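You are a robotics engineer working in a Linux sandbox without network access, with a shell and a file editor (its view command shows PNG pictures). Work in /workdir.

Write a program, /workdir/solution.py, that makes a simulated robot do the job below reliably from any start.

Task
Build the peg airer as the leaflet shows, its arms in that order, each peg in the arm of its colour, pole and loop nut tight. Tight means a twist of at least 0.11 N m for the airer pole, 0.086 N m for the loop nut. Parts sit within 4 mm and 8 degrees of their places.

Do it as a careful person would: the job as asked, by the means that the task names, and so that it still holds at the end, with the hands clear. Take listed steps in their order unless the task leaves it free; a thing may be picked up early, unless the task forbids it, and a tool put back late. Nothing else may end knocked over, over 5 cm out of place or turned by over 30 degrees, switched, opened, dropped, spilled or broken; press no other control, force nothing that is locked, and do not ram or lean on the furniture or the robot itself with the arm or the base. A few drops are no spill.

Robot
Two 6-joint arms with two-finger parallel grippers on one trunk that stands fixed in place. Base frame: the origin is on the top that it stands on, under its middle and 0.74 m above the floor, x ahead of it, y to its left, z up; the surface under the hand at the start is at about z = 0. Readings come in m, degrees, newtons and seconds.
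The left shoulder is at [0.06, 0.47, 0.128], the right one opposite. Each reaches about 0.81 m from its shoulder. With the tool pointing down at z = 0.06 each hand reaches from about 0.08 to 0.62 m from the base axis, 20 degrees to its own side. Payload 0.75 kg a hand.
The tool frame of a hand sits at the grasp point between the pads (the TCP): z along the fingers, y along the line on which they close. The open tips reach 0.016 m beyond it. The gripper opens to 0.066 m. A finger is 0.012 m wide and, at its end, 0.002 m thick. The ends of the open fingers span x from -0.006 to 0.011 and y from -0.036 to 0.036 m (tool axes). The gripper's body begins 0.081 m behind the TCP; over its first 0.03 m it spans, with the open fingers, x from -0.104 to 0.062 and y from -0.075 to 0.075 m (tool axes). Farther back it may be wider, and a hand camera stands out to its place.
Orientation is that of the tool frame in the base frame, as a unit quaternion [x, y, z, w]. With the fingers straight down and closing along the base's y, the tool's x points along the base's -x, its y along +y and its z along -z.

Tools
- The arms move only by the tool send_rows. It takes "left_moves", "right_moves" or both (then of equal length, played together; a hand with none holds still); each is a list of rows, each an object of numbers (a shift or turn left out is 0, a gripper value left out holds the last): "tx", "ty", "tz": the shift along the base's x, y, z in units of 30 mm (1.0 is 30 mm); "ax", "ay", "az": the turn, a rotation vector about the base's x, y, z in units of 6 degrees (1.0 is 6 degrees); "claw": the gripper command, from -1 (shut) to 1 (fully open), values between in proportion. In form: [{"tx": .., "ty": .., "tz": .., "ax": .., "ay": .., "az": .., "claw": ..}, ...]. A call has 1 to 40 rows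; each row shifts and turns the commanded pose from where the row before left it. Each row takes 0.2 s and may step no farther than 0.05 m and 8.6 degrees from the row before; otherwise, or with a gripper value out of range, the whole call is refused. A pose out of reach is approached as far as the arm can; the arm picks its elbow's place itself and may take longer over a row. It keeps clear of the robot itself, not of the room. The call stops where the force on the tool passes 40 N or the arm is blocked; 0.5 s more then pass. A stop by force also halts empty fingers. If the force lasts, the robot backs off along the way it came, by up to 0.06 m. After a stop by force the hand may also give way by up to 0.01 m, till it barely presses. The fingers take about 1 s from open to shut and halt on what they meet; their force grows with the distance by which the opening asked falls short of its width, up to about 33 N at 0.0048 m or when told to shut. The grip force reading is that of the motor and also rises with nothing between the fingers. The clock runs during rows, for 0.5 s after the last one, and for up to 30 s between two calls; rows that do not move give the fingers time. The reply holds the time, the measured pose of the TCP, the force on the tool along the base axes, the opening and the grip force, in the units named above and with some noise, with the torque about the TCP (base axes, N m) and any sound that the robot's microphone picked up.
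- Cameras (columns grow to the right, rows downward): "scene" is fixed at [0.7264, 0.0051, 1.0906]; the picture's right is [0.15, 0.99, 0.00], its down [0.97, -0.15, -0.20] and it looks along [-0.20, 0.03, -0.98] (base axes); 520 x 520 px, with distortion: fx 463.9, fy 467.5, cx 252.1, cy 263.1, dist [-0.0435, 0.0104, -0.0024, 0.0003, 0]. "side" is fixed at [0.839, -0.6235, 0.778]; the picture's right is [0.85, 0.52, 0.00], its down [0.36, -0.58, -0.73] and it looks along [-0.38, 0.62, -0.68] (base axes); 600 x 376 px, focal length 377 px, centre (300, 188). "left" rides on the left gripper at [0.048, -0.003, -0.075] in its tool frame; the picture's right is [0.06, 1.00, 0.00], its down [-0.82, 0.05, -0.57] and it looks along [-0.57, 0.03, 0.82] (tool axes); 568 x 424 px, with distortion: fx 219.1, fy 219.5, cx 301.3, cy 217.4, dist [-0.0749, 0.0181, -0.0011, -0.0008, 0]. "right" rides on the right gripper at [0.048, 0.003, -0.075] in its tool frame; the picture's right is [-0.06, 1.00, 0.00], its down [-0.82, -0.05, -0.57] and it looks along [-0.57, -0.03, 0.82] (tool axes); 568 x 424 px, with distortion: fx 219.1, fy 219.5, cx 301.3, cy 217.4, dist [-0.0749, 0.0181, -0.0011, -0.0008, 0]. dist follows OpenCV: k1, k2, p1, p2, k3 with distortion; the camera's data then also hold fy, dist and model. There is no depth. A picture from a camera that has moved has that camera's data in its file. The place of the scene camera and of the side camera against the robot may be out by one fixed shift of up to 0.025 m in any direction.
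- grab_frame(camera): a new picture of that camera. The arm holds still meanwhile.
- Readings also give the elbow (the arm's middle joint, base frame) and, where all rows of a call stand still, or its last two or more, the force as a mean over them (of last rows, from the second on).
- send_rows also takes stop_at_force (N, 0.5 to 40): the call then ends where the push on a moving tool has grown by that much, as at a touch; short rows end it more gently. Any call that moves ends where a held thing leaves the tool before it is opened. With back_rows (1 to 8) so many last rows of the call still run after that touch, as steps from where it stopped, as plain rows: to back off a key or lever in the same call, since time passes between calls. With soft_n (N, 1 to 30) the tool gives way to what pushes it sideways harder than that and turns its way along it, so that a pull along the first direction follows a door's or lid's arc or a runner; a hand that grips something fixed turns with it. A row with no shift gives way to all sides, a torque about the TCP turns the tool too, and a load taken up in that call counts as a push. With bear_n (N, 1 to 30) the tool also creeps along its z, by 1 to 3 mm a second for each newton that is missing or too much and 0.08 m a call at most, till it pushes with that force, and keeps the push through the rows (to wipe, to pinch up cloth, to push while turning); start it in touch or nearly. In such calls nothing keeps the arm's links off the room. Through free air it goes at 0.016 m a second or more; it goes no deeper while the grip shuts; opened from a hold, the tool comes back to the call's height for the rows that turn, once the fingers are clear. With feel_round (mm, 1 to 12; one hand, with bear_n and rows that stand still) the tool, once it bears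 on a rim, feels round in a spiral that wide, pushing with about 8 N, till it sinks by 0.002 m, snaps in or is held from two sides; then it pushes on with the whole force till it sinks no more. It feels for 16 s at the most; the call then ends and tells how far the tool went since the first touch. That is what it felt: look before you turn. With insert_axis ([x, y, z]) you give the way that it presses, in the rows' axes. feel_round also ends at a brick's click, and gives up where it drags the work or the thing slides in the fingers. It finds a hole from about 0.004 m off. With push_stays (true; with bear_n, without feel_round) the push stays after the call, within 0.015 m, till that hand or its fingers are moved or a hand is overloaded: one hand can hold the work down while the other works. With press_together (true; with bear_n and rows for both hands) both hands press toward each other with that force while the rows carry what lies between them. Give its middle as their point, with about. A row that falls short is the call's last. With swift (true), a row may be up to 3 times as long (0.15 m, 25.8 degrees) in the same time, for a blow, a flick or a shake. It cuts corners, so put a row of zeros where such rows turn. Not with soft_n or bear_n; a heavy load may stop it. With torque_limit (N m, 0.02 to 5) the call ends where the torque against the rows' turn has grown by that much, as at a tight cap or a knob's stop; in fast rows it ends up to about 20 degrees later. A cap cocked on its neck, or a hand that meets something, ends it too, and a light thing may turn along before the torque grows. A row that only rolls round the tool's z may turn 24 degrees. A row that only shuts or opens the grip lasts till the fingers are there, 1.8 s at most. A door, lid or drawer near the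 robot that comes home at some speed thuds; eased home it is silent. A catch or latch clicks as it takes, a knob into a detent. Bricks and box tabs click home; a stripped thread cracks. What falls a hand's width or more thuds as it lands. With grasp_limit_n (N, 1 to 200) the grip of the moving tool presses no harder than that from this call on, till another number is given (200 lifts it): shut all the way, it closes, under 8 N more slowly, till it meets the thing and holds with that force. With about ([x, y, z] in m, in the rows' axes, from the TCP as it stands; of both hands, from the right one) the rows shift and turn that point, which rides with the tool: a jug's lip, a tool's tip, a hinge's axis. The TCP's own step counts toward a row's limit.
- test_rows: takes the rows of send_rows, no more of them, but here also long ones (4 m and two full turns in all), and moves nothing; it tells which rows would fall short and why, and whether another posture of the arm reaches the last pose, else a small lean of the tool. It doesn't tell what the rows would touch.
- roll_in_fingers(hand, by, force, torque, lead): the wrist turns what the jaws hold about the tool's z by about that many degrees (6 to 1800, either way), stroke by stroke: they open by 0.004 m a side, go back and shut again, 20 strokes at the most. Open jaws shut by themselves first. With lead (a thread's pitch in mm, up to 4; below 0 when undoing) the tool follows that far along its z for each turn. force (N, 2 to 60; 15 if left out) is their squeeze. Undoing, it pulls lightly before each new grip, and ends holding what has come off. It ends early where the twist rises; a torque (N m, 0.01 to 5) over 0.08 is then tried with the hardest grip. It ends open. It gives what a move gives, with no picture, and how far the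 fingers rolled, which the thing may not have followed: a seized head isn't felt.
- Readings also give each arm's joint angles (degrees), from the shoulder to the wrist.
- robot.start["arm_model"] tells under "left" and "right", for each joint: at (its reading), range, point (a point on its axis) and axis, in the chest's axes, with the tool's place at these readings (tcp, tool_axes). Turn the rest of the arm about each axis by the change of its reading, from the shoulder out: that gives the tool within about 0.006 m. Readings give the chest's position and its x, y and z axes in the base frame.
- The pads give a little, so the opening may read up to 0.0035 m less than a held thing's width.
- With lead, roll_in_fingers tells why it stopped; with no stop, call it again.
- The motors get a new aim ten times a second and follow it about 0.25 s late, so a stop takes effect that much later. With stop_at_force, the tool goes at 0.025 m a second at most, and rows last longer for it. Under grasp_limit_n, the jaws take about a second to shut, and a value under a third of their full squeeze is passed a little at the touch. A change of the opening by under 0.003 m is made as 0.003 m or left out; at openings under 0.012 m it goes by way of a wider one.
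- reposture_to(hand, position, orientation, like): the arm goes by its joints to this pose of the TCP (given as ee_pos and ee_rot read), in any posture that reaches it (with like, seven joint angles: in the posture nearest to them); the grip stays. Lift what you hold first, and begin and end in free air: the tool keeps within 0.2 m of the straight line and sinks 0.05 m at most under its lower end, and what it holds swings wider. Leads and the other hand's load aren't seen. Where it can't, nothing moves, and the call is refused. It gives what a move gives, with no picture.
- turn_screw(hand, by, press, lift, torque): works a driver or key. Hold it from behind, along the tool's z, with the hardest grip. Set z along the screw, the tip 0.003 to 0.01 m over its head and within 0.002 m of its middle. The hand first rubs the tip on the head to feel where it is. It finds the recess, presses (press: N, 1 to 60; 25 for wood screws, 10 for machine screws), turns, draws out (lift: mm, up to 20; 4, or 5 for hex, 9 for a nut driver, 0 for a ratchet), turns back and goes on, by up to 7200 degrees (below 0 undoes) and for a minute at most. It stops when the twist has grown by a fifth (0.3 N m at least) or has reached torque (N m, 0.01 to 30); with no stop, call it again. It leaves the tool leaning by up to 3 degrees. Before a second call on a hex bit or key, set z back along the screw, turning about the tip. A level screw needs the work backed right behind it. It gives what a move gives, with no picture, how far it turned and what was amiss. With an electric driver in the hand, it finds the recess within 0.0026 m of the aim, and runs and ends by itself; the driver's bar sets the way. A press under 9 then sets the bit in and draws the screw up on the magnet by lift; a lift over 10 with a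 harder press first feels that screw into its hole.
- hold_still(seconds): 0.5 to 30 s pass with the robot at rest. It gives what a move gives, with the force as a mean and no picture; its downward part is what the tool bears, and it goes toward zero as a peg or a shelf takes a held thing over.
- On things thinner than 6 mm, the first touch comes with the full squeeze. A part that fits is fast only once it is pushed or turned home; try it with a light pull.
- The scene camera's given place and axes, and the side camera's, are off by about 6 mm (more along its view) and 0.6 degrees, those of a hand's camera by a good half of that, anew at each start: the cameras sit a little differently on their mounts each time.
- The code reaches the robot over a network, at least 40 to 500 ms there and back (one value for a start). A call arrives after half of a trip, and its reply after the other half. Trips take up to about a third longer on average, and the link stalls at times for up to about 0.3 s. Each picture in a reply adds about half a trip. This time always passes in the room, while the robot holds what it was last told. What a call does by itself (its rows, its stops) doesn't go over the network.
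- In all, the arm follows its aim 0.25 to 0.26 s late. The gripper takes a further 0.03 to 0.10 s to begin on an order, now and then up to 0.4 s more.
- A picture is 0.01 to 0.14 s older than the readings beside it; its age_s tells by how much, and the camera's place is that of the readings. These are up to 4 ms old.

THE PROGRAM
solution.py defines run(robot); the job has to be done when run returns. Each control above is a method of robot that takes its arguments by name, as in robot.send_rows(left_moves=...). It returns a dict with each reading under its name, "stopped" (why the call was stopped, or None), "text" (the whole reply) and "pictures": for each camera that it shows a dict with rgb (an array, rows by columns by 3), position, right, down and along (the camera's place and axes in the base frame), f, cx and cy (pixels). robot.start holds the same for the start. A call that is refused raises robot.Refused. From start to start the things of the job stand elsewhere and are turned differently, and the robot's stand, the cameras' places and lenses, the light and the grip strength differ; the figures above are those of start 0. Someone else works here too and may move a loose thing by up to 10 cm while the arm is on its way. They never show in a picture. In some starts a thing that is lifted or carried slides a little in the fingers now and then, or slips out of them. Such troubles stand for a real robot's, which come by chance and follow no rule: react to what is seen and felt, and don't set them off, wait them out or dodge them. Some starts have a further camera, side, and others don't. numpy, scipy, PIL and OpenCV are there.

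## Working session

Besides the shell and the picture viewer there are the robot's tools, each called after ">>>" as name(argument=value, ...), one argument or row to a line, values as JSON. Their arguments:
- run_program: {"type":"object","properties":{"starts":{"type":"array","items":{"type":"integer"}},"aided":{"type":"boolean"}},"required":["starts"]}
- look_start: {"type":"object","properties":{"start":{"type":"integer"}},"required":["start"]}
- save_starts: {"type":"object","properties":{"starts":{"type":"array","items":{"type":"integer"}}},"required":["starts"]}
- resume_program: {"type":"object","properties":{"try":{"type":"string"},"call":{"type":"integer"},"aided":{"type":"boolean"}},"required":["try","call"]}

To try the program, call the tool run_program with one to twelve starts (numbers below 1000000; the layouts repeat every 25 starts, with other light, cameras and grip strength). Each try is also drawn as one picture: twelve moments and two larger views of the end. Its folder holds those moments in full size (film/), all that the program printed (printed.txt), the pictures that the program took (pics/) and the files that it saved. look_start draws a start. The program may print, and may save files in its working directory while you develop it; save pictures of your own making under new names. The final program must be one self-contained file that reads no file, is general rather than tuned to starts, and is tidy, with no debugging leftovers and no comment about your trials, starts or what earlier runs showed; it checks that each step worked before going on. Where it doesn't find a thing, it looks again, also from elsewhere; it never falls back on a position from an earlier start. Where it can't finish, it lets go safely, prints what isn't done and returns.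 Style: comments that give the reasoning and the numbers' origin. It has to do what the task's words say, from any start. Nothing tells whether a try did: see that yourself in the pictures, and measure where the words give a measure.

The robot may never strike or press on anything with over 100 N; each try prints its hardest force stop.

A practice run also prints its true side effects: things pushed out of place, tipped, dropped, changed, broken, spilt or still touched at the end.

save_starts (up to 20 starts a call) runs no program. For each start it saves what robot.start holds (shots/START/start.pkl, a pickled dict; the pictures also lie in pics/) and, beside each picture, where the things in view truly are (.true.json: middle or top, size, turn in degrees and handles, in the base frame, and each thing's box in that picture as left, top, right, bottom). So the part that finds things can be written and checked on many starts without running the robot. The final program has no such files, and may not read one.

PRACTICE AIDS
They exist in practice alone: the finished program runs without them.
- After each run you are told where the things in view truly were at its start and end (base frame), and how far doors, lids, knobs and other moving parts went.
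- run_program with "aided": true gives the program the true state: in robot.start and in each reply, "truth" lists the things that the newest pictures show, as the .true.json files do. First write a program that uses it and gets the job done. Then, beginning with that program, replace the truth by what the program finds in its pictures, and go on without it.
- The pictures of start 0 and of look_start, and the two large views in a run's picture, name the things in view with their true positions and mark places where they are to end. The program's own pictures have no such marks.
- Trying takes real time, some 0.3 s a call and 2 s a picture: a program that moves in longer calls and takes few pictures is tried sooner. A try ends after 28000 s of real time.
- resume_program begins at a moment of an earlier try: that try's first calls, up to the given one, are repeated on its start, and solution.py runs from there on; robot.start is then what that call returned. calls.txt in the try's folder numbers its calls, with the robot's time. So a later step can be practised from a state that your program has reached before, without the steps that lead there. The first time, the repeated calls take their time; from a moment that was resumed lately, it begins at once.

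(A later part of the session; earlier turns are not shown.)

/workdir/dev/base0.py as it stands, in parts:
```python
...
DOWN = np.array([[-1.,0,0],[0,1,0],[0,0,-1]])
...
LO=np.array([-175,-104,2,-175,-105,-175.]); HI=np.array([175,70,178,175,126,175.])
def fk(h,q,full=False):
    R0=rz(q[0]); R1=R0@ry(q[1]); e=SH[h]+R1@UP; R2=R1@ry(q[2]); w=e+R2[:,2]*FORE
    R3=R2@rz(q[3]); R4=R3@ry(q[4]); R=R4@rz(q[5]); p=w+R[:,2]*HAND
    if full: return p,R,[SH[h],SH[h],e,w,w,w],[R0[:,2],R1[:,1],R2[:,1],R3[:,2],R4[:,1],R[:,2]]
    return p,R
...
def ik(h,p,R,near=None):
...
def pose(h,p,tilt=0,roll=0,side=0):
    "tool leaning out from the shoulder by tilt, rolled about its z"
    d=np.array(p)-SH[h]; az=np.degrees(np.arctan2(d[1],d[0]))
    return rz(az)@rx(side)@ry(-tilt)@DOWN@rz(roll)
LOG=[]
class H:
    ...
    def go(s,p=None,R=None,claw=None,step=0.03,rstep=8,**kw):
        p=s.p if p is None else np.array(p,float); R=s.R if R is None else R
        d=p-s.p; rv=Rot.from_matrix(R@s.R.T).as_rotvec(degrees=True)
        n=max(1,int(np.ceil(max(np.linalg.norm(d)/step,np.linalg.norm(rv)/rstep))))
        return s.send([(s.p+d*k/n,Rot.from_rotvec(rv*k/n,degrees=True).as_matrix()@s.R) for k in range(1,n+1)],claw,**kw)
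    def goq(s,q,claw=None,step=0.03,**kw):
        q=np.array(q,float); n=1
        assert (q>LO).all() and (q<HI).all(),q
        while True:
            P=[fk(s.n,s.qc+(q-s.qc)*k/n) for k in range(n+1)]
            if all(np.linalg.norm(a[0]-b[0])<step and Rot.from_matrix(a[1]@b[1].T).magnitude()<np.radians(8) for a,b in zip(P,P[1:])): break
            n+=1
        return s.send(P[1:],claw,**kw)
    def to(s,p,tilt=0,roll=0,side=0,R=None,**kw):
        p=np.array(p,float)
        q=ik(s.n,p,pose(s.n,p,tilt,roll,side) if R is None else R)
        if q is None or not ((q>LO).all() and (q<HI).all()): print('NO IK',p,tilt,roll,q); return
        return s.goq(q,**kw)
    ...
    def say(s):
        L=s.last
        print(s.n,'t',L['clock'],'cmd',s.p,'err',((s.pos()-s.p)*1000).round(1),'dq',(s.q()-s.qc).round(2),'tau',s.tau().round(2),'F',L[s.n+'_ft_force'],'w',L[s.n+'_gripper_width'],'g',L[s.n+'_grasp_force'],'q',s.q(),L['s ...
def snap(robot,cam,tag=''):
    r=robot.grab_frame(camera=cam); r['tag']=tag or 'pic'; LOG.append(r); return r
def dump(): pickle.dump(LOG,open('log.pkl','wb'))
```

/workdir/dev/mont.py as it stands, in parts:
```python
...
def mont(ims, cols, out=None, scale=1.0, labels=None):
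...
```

View /workdir/v/a.png

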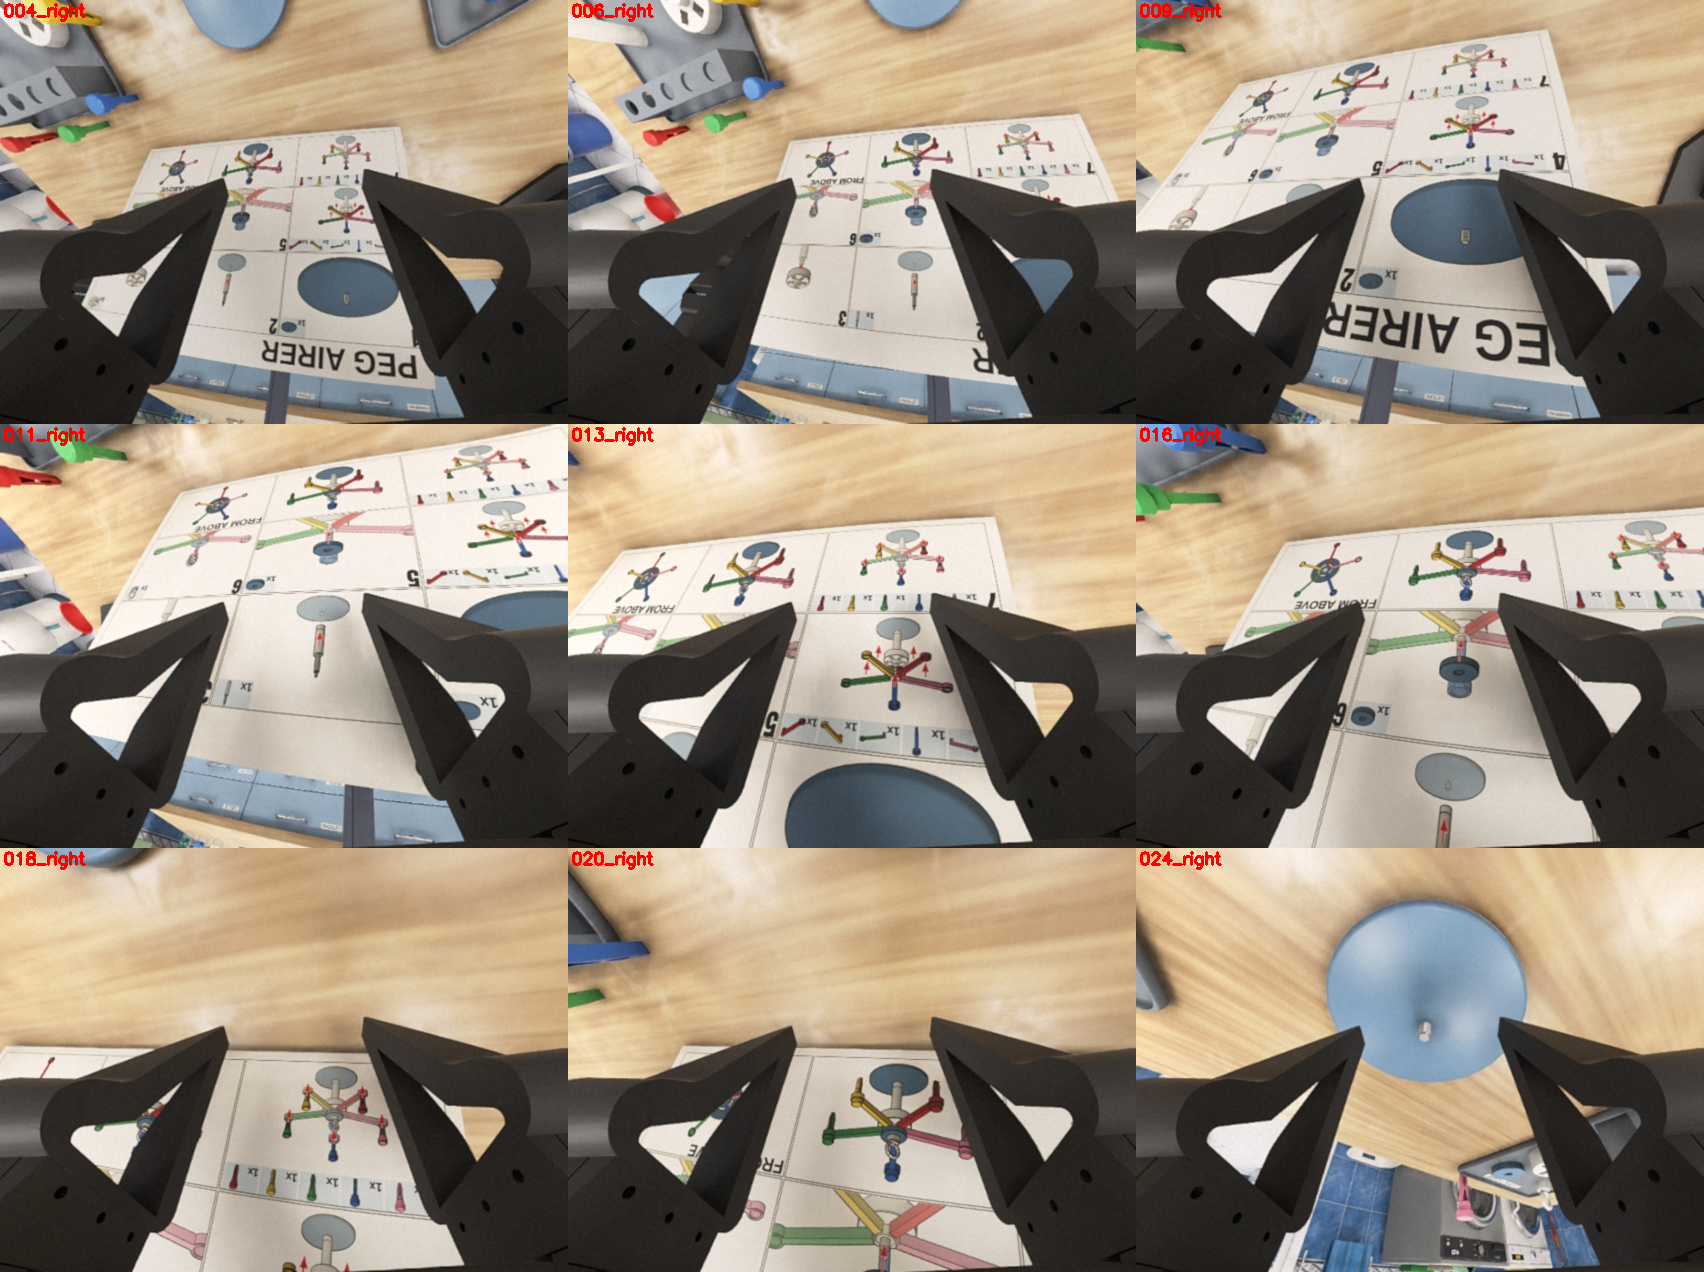

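View /workdir/v/b.png

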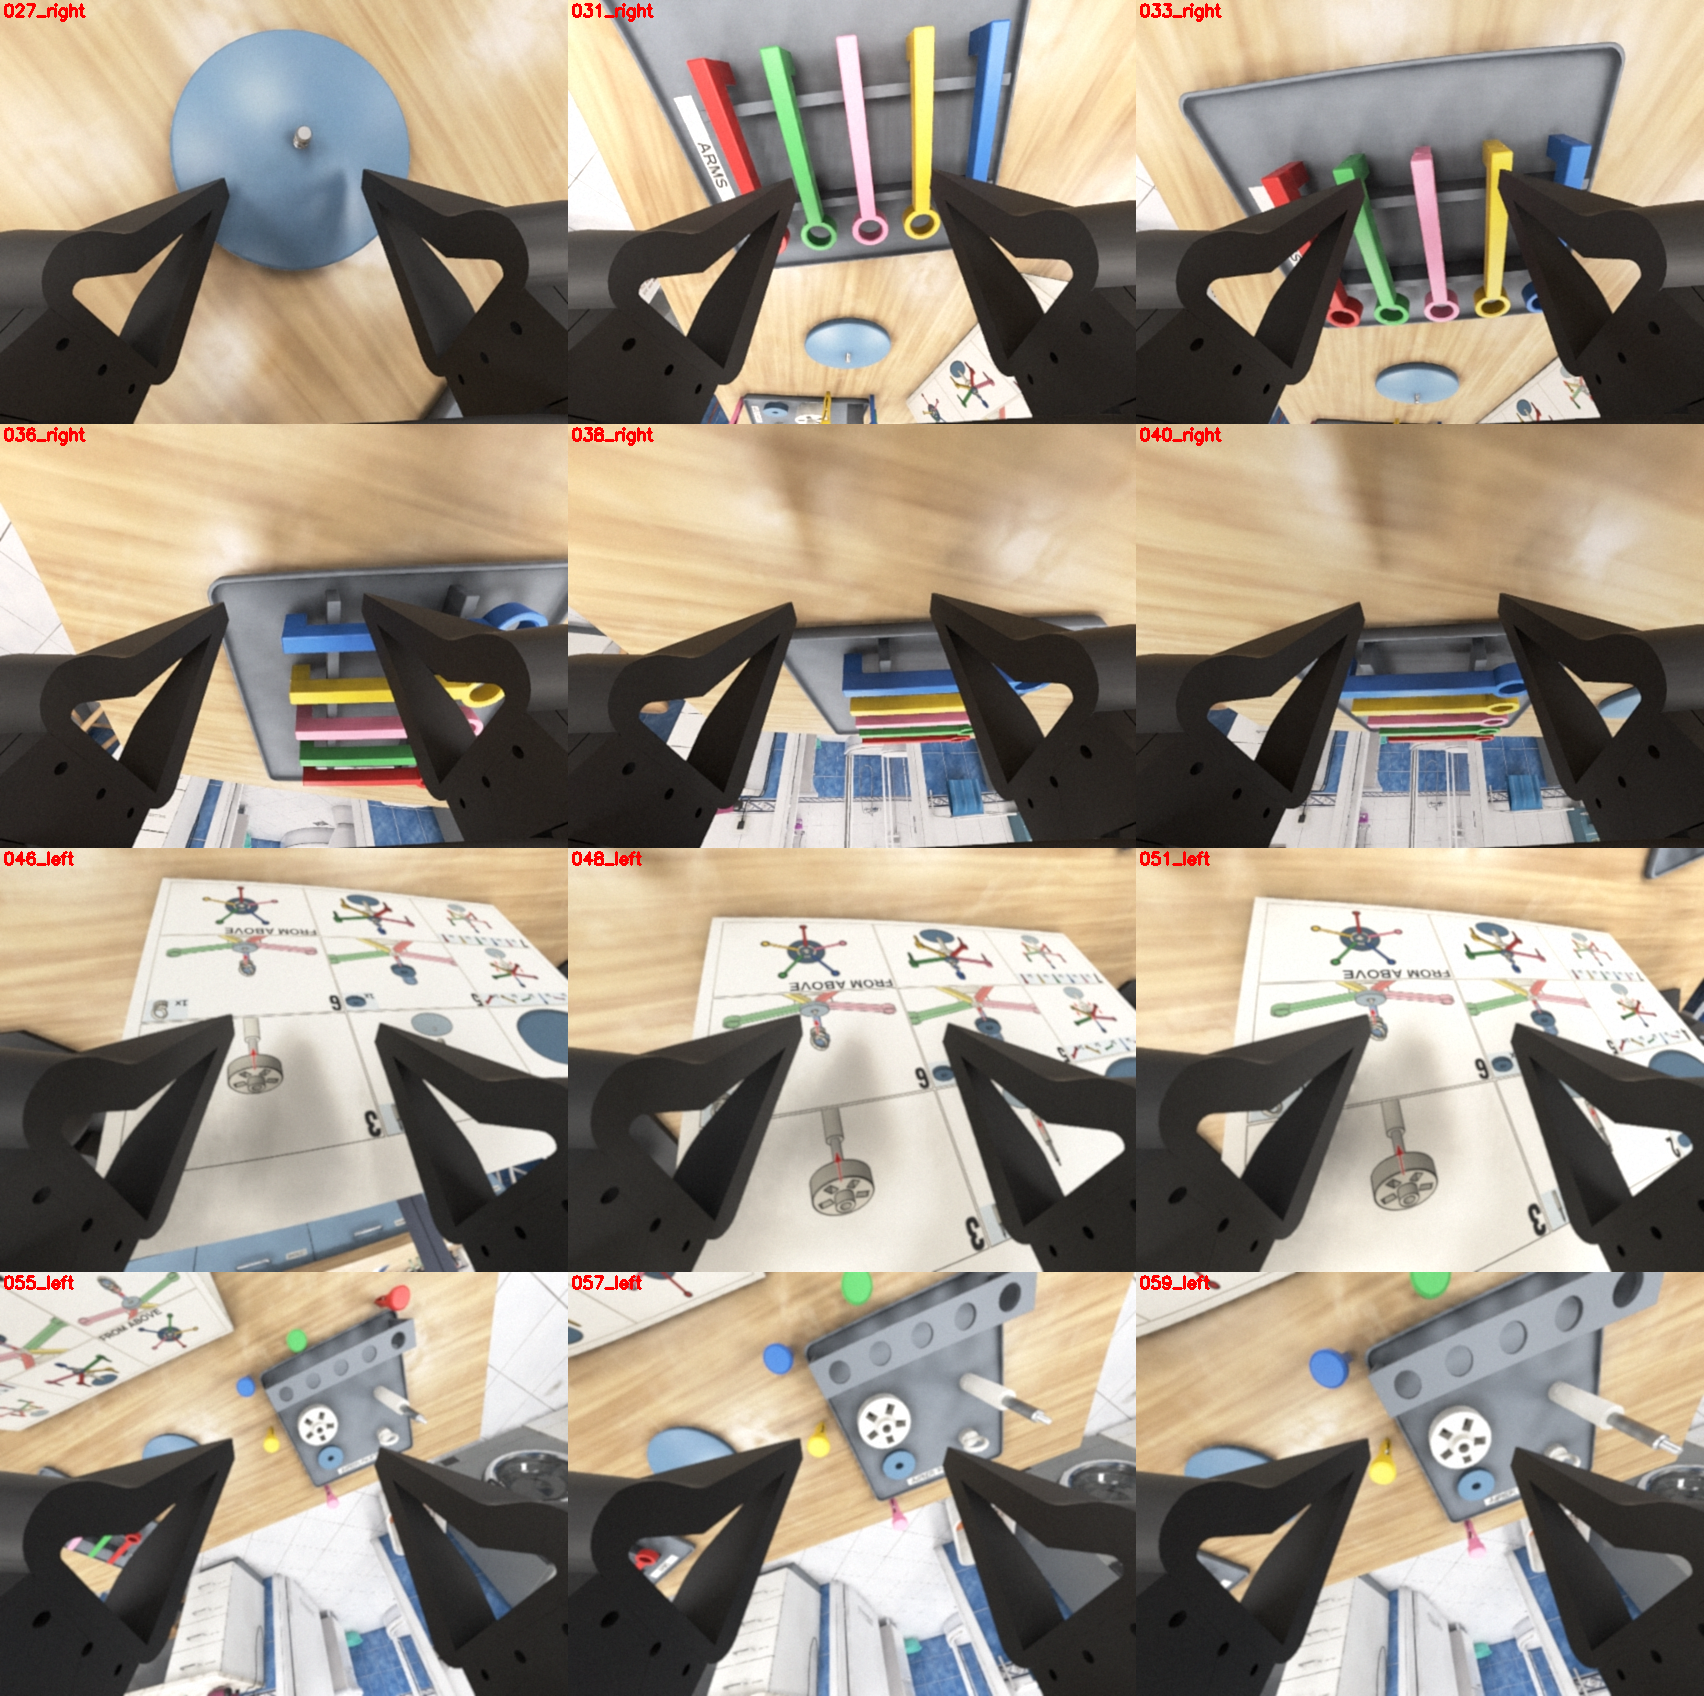

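```bash
cd /workdir; cat dev/base0.py > solution.py; cat >> solution.py <<'E'
def run(robot):
    L=H(robot,'left'); R=H(robot,'right')
    print(robot.test_rows(right_moves=[{'tx':30.0}]))
    R.R=DOWN.copy(); L.R=DOWN.copy()
    R.go(hold=3); R.go(hold=10)
    L.to([0.36,0.45,0.25])
    R.to([0.42,-0.16,0.15]); q0=R.qc.copy()
    R.go(hold=10); R.go(hold=10)
    print(robot.hold_still(seconds=5)['text'])
    for j in range(6):
        print('joint',j)
        for d in list(np.arange(0.3,3.1,0.3))+list(np.arange(2.7,-3.1,-0.3))+list(np.arange(-2.7,0.1,0.3)):
            q=q0.copy(); q[j]+=d
            R.goq(q); LOG[-1]['tag']='sweep%d'%j
    dump()
    print('\n'*30)
E
```

```text
(no output)
```

>>> run_program(
  starts=[0],
)

```text
start 0: the program ran to its end; ended at 230 s after 248 calls; force stops 0; side effects: none; picture: runs/005_start0/film.png
truly, at the start (base frame, m): airer foot middle [0.453, -0.029, 0.016], turned 98.0 degrees; airer hub middle [0.498, 0.26, 0.023], turned 90.0 degrees; red airer arm middle [0.566, -0.303, 0.022], turned 106.0 degrees; red swivel peg middle [0.361, 0.416, 0.038], turned 125.0 degrees; yellow airer arm middle [0.436, -0.341, 0.022], turned 106.0 degrees; yellow swivel peg middle [0.47, 0.176, 0.038], turned -161.0 degrees; green airer arm middle [0.522, -0.316, 0.022], turned 106.0 degrees; green swivel peg middle [0.352, 0.276, 0.038], turned -100.0 degrees; blue airer arm middle [0.393, -0.353, 0.022], turned 106.0 degrees; blue swivel peg middle [0.374, 0.186, 0.038], turned 95.0 degrees; pink airer arm middle [0.479, -0.328, 0.022], turned 106.0 degrees; pink swivel peg middle [0.651, 0.227, 0.038], turned 109.0 degrees; clamp disc middle [0.58, 0.26, 0.01], turned 90.0 degrees; airer pole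 middle [0.495, 0.39, 0.08], turned 90.0 degrees; loop nut middle [0.58, 0.38, 0.029], turned 90.0 degrees; airer leaflet middle [0.175, 0.01, 0.133], turned 84.0 degrees
truly, at the end (base frame, m): airer foot middle [0.453, -0.029, 0.016], turned 98.0 degrees; airer hub middle [0.498, 0.26, 0.023], turned 90.0 degrees; red airer arm middle [0.566, -0.303, 0.022], turned 106.0 degrees; red swivel peg middle [0.361, 0.416, 0.038], turned 125.0 degrees; yellow airer arm middle [0.436, -0.341, 0.022], turned 106.0 degrees; yellow swivel peg middle [0.47, 0.176, 0.038], turned -161.0 degrees; green airer arm middle [0.522, -0.316, 0.022], turned 106.0 degrees; green swivel peg middle [0.352, 0.276, 0.038], turned -100.0 degrees; blue airer arm middle [0.393, -0.353, 0.022], turned 106.0 degrees; blue swivel peg middle [0.374, 0.186, 0.038], turned 95.0 degrees; pink airer arm middle [0.479, -0.328, 0.022], turned 106.0 degrees; pink swivel peg middle [0.651, 0.227, 0.038], turned 109.0 degrees; clamp disc middle [0.58, 0.26, 0.01], turned 90.0 degrees; airer pole middle [0.495, 0.39, 0.08], turned 90.0 degrees; loop nut middle [0.58, 0.38, 0.029], turned 90.0 degrees; airer arm tray middle [0.492, -0.328, 0.012], turned 106.0 degrees
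.0] w 0.0659 g 0.0 q [40.5 24.  71.1  0.7 85.8 -2.9] None {}
right t 221.1 cmd [ 0.42 -0.16  0.15] err [-2.  -2.7  1.4] dq [-0.23  0.   -0.29  0.4   1.19 -0.  ] tau [-0.05  0.73  1.67  0.04  0.84  0.06] F [-4.1, -3.5, -2.3] w 0.0659 g 0.1 q [40.5 24.  71.1  0.4 85.8 -3. ] None {}
right t 221.9 cmd [ 0.42 -0.16  0.15] err [-2.4 -2.3  1.4] dq [-0.23  0.   -0.29  0.5   1.19 -0.3 ] tau [ 0.36  1.31  3.38  0.07  1.96 -0.01] F [-8.8, -6.6, -3.8] w 0.0659 g 0.0 q [40.5 24.  71.1  0.5 85.8 -3. ] None {}
right t 222.8 cmd [ 0.42 -0.16  0.15] err [-2.4 -2.3  1.4] dq [-0.23  0.   -0.29  0.6   1.19 -0.6 ] tau [-0.39  0.92  2.98 -0.28  1.81 -0.01] F [-7.3, -7.4, -3.0] w 0.0659 g 0.1 q [40.5 24.  71.1  0.6 85.8 -3. ] None {}
right t 223.9 cmd [ 0.42 -0.16  0.15] err [-1.9 -2.8  1.4] dq [-0.23  0.   -0.29  0.4   1.19 -0.4 ] tau [-0.28  0.85  2.81 -0.16  1.74 -0.  ] F [-7.0, -6.8, -2.7] w 0.0659 g 0.0 q [40.5 24.  71.1  0.4 85.8 -2.5] None {}
right t 224.7 cmd [ 0.42 -0.16  0.15] err [-2.2 -2.5  1.4] dq [-0.23  0.   -0.29  0.5   1.19 -0.7 ] tau [0.34 0.73 2.79 0.13 1.77 0.04] F [-8.1, -5.9, -2.5] w 0.0659 g 0.2 q [40.5 24.  71.1  0.5 85.8 -2.5] None {}
right t 225.6 cmd [ 0.42 -0.16  0.15] err [-2.5 -2.1  1.6] dq [-0.23  0.   -0.29  0.6   1.19 -0.9 ] tau [ 0.23  0.19  0.95 -0.    0.61 -0.02] F [-3.0, -2.0, -0.8] w 0.0659 g 0.1 q [40.5 24.  71.1  0.6 85.8 -2.4] None {}
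right t 226.5 cmd [ 0.42 -0.16  0.15] err [-1.7 -2.8  1.6] dq [-0.23  0.   -0.29  0.4   1.19 -0.8 ] tau [-0.43  0.65  1.91 -0.1   1.08 -0.01] F [-4.4, -5.0, -2.2] w 0.0659 g 0.1 q [40.5 24.  71.1  0.4 85.8 -2. ] None {}
right t 227.3 cmd [ 0.42 -0.16  0.15] err [-2.1 -2.4  1.6] dq [-0.23  0.   -0.29  0.5   1.19 -0.8 ] tau [-0.1   1.18  2.99 -0.1   1.72  0.03] F [-7.2, -6.4, -3.4] w 0.0659 g 0.0 q [40.5 24.  71.1  0.5 85.8 -1.7] None {}
right t 228.2 cmd [ 0.42 -0.16  0.15] err [-2.1 -2.4  1.6] dq [-0.23  0.   -0.29  0.5   1.19 -1.1 ] tau [-0.01  0.19  1.91 -0.12  1.25 -0.07] F [-5.9, -5.3, -1.5] w 0.0659 g 0.0 q [40.5 24.  71.1  0.5 85.8 -1.7] None {}
right t 229.2 cmd [ 0.42 -0.16  0.15] err [-1.9 -2.9  1.6] dq [-0.23  0.   -0.29  0.4   1.29 -0.4 ] tau [0.42 1.05 2.52 0.13 1.29 0.02] F [-6.9, -4.7, -3.4] w 0.0659 g 0.1 q [40.5 24.  71.1  0.4 85.9 -0.7] None {}
right t 230.0 cmd [ 0.42 -0.16  0.15] err [-2.1 -2.7  1.6] dq [-0.23  0.   -0.29  0.5   1.29 -0.7 ] tau [-0.18 -0.07  0.65 -0.16  0.54  0.01] F [-2.0, -2.2, -0.1] w 0.0659 g 0.0 q [40.5 24.  71.1  0.5 85.9 -0.7] None {}
```

```bash
cd /workdir; head -32 runs/005_start0/printed.txt | cut -c1-600; python3 -c "import matplotlib; print(matplotlib.__version__)"; pip list 2>/dev/null | head -50; which gcc g++
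```

```text
{'stopped': None, 'text': 'right hand would fall short: row 1 (row 1: joint 5 at its end (1 is at the shoulder); short by 0.815 m and 0.0 degrees; no clear posture reaches the last pose from here)', 'right hand would fall short': 'row 1 (row 1: joint 5 at its end (1 is at the shoulder); short by 0.815 m and 0.0 degrees; no clear posture reaches the last pose from here)', 'pictures': {}}
right t 1.6 cmd [ 0.2807 -0.0733  0.2669] err [0. 0. 0.] dq [-0.01  0.75 -1.25  0.2   1.3  -0.11] tau [0.2  0.11 0.35 0.1  0.1  0.01] F [-1.3, -1.4, -1.4] w 0.0659 g 0.0 q [ 60.9  22.2  51.6   0.2 107.   60.8] None {}
right t 4.5 cmd [ 0.2807 -0.0733  0.2669] err [0. 0. 0.] dq [-0.01  0.75 -1.25  0.2   1.3  -0.11] tau [ 0.28  0.28  0.57  0.18  0.23 -0.  ] F [-1.7, -1.8, -1.9] w 0.0659 g 0.1 q [ 60.9  22.2  51.6   0.2 107.   60.8] None {}
left t 7.4 cmd [0.36 0.45 0.25] err [ 3.1 -2.5 -0.7] dq [-0.29  1.52 -1.5  -0.3   1.37 -0.5 ] tau [-0.1  -0.25 -3.48 -0.05 -1.86 -0.02] F [10.7, -1.2, 6.0] w 0.0659 g 0.0 q [-4.1 -9.5 96.5 -0.3 94.4 -0.5] None {}
right t 9.4 cmd [ 0.42 -0.16  0.15] err [-2.2  1.2  5.2] dq [ 0.07 -0.2  -0.79  0.5   1.09  0.2 ] tau [-0.02 -2.1  -2.48  0.09 -0.78  0.06] F [3.9, 3.5, 5.3] w 0.0659 g 0.1 q [40.8 23.8 70.6  0.5 85.7  0.2] None {}
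right t 12.3 cmd [ 0.42 -0.16  0.15] err [-1.5  0.4  4.7] dq [-0.03 -0.2  -0.59  0.5   0.99 -0.  ] tau [-0.06 -2.23 -2.41  0.03 -0.59  0.02] F [3.6, 3.0, 5.7] w 0.0659 g 0.0 q [40.7 23.8 70.8  0.5 85.6  0. ] None {}
right t 15.2 cmd [ 0.42 -0.16  0.15] err [-1.5  0.4  4.7] dq [-0.03 -0.2  -0.59  0.5   0.99 -0.  ] tau [ 0.19 -1.91 -2.11  0.13 -0.48  0.03] F [3.0, 3.2, 5.1] w 0.0659 g 0.1 q [40.7 23.8 70.8  0.5 85.6  0. ] None {}
clock: 20.9
left_ee_pos: [0.3626, 0.4487, 0.2492]
left_ee_rot: [0.031, 0.999, -0.002, -0.013]
left_ft_force: [10.9, -1.6, 5.9]
left_mean force: [10.79, -1.79, 5.38]
left_moment: [0.06, 0.24, 0.06]
left_gripper_width: 0.0659
left_grasp_force: 0.1
left_joint angles: [3.8, -9.5, 0.0, 96.6, 0.3, 94.4, 0.3]
left_elbow: [0.0692, 0.4689, 0.434]
right_ee_pos: [0.4185, -0.1596, 0.1547]
right_ee_rot: [-0.347, 0.938, 0.004, -0.003]
right_ft_force: [3.0, 4.3, 6.1]
right_mean force: [3.07, 3.47, 5.31]
right_moment: [-0.21, 0.27, -0.03]
right_gripper_width: 0.0659
right_grasp_force: 0.0
right_joint angles: [40.7, 23.8, 0.0, 70.8, 0.5, 85.6, 0.0]
right_elbow: [0.193, -0.3551, 0.3781]
chest position: [0.0001, -0.0, 0.1281]
chest axes: [[1.0, 0.0, 0.0], [0.0, 1.0, 0.0], [0.0, 0.0, 1.0]]
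joint 0
right t 21.7 cmd [ 0.4184 -0.1581  0.15  ] err [-0.3 -1.4  4.7] dq [-0.23 -0.2  -0.59  0.3   0.99 -0.  ] tau [-0.9  -0.21  1.3  -0.28  0.97  0.04] F [-3.7, -5.6, -0.6] w 0.0659 g 0.0 q [40.8 23.8 70.8  0.3 85.6  0. ] None {}
right t 22.6 cmd [ 0.4167 -0.1562  0.15  ] err [ 0.5 -3.1  4.4] dq [-0.53 -0.2  -0.59  0.5   1.19 -0.2 ] tau [ 0.15  0.16  1.94 -0.03  1.3   0.02] F [-6.4, -5.1, -1.5] w 0.0659 g 0.0 q [40.8 23.8 70.8  0.5 85.8 -0.2] None {}
right t 23.5 cmd [ 0.4151 -0.1544  0.15  ] err [-0.5 -2.4  4.5] dq [-0.33 -0.2  -0.59  0.5   1.19 -0.2 ] tau [-0.34 -1.12 -0.99 -0.12 -0.22  0.01] F [1.4, 0.3, 2.5] w 0.0659 g 0.1 q [41.3 23.8 70.8  0.5 85.8 -0.2] None {}Traceback (most recent call last):
  File "<string>", line 1, in <module>
    import matplotlib; print(matplotlib.__version__)
    ^^^^^^^^^^^^^^^^^
ModuleNotFoundError: No module named 'matplotlib'
which: no gcc in (/usr/local/sbin:/usr/local/bin:/usr/sbin:/usr/bin:/sbin:/bin)
which: no g++ in (/usr/local/sbin:/usr/local/bin:/usr/sbin:/usr/bin:/sbin:/bin)
```

```bash
cd /workdir; cat > dev/plot.py <<'E'
import cv2, numpy as np
COL=[(0,0,220),(0,160,0),(220,0,0),(0,160,200),(200,0,200),(160,160,0),(0,0,0),(120,120,120)]
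def plot(series,w=520,h=360,title='',dots=True,line=True,eq=False):
    im=np.full((h,w,3),255,np.uint8)
    X=np.concatenate([np.array(s[0],float) for s in series]); Y=np.concatenate([np.array(s[1],float) for s in series])
    x0,x1,y0,y1=np.nanmin(X),np.nanmax(X)+1e-9,np.nanmin(Y),np.nanmax(Y)+1e-9
    f=lambda x,y:(int(45+(x-x0)/(x1-x0)*(w-55)),int(h-22-(y-y0)/(y1-y0)*(h-42)))
    def ticks(a,b):
        s=10**np.floor(np.log10((b-a)/3)); s*= 1 if (b-a)/s<8 else 2 if (b-a)/s<16 else 5
        return np.arange(np.ceil(a/s)*s,b,s)
    for t in ticks(x0,x1): cv2.line(im,f(t,y0),f(t,y1),(225,)*3); cv2.putText(im,'%g'%round(t,6),(f(t,y0)[0]-10,h-6),0,0.38,(0,0,0))
    for t in ticks(y0,y1): cv2.line(im,f(x0,t),f(x1,t),(225,)*3); cv2.putText(im,'%g'%round(t,6),(2,f(x0,t)[1]+4),0,0.38,(0,0,0))
    for k,s in enumerate(series):
        P=[f(x,y) for x,y in zip(s[0],s[1]) if np.isfinite(x+y)]
        if line:
            for a,b in zip(P,P[1:]): cv2.line(im,a,b,COL[k%8],1,cv2.LINE_AA)
        if dots:
            for a in P: cv2.circle(im,a,2,COL[k%8],-1)
    cv2.putText(im,title,(50,13),0,0.45,(0,0,0))
    return im
E
python3 - <<'E'
import sys; sys.path.insert(0,'dev')
from base0 import *; from plot import *; from mont import *
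G=pickle.load(open('runs/005_start0/log.pkl','rb'))
ims=[]
for j in range(6):
    S=[g for g in G if g['tag']=='sweep%d'%j]
    qc=np.array([g['qc'] for g in S]); q=np.array([np.array(g['right_joint angles'])[[0,1,3,4,5,6]] for g in S])
    ims.append(plot([(qc[:,j],(q-qc)[:,k]) for k in range(6)],title='sweep %d: q-qc; r g b orange magenta teal'%j))
mont(ims,3,'v/a.png')
E
```

```text
(no output)
```

View /workdir/v/a.png

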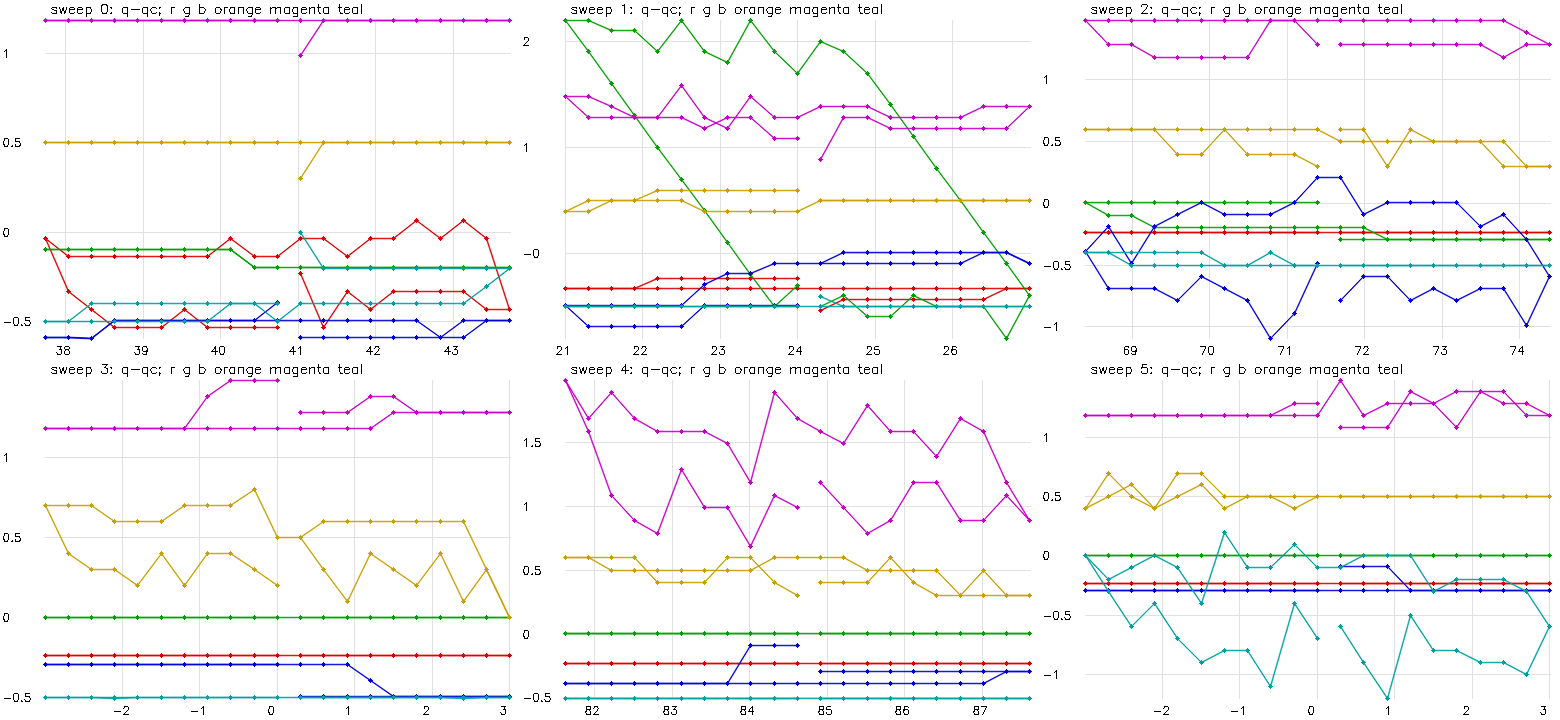

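```bash
cd /workdir; cat dev/base0.py > solution.py; cat >> solution.py <<'E'
CAMP=np.array([0.048,0,-0.075]); CAMD=np.array([-0.57,0,0.82])
def body():
    P=[[x,y,z] for x in (-0.13,-0.06,0,0.062) for y in (-0.075,-0.035,0,0.035,0.075) for z in (-0.075,-0.12)]
    P+=[[x,y,z] for x in (-0.01,0.015) for y in (-0.04,0.04) for z in (0.016,-0.02,-0.05)]
    return np.array(P)
def view(h,target,dist,tilt,roll,side=0,obst=(),floor=0.02):
    t=np.array(target); R=pose(h.n,t,tilt,roll,side)
    ray=np.array([-0.45,0,0.89])
    for k in range(40):
        p=t-R@(CAMP+ray*dist); B=p+body()@R.T
        ok=B[:,2].min()>floor and all(((np.linalg.norm(B[:,:2]-o[:2],axis=1)>o[3])|(B[:,2]>o[2])).all() for o in map(np.array,obst))
        if ok: break
        dist+=0.01
    q=ik(h.n,p,R)
    if q is None or not ((q>LO+3).all() and (q<HI-3).all()) or q[2]<20 or q[4]<20: print('skip',target,tilt,roll,side); return
    return q
def run(robot):
    L=H(robot,'left'); R=H(robot,'right')
    for h,p in ((L,[0.36,0.40,0.25]),(R,[0.36,-0.40,0.25])):
        h.last=robot.reposture_to(hand=h.n,position=p,orientation=[0,1,0,0]); h.p=np.array(p); h.R=DOWN.copy(); h.qc=ik(h.n,h.p,h.R); h.say()
    print(h.last['text'])
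    rng=np.random.default_rng(0)
    def visit(h,q,ztop,tag):
        if q is None: return
        p,Rm=fk(h.n,q)
        def up(q):
            q=q.copy()
            while fk(h.n,q)[0][2]<ztop: q[1]-=1; q[2]-=0.5; q[4]=min(q[4]+1,120)
            return q
        h.goq(up(h.qc),v=False); h.goq(up(q),v=False); h.goq(q,hold=2); snap(robot,h.n,tag)
        assert not h.last['stopped']
    for k in range(36):
        t=np.array([0.479,-0.328,0.03])+rng.uniform(-1,1,3)*[0.06,0.04,0]
        visit(R,view(R,t,rng.uniform(0.14,0.32),rng.uniform(-15,35),rng.uniform(-165,165),rng.uniform(-25,25),floor=0.06),0.14,'arms')
    visit(R,view(R,[0.453,-0.029,0.02],0.12,35,0,0,floor=0.04),0.14,'foot')
    visit(R,view(R,[0.453,-0.029,0.02],0.12,15,0,0,floor=0.04),0.14,'foot')
    R.to([0.42,-0.1,0.2],20); R.to([0.3,-0.45,0.25])
    ob=[[0.495,0.39,0.175,0.055],[0.58,0.38,0.07,0.05],[0.498,0.26,0.055,0.06]]+[[t['centre'][0],t['centre'][1],0.095,0.05] for t in robot.start['truth'] if 'peg' in t['name']]+[[0.405,y,0.09,0.05] for y in np.arange(0.19,0.46,0.03)]
    for tag,t in (('hub',[0.498,0.26,0.03]),('disc',[0.58,0.26,0.01]),('pole',[0.495,0.39,0.12]),('nut',[0.58,0.38,0.03]),('peg',[0.47,0.176,0.04]),('peg',[0.352,0.276,0.04])):
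        for tilt,roll,side in ((0,0,0),(30,0,0),(25,160,0),(5,90,-20),(5,-90,20),(5,90,20),(5,-90,-20)):
            visit(L,view(L,t,0.12,tilt,roll,side,ob,0.03),0.22,tag)
    L.to([0.33,0.4,0.27])
    snap(robot,'scene'); snap(robot,'side')
    dump()
    print('\n'*30)
E
```

```text
(no output)
```

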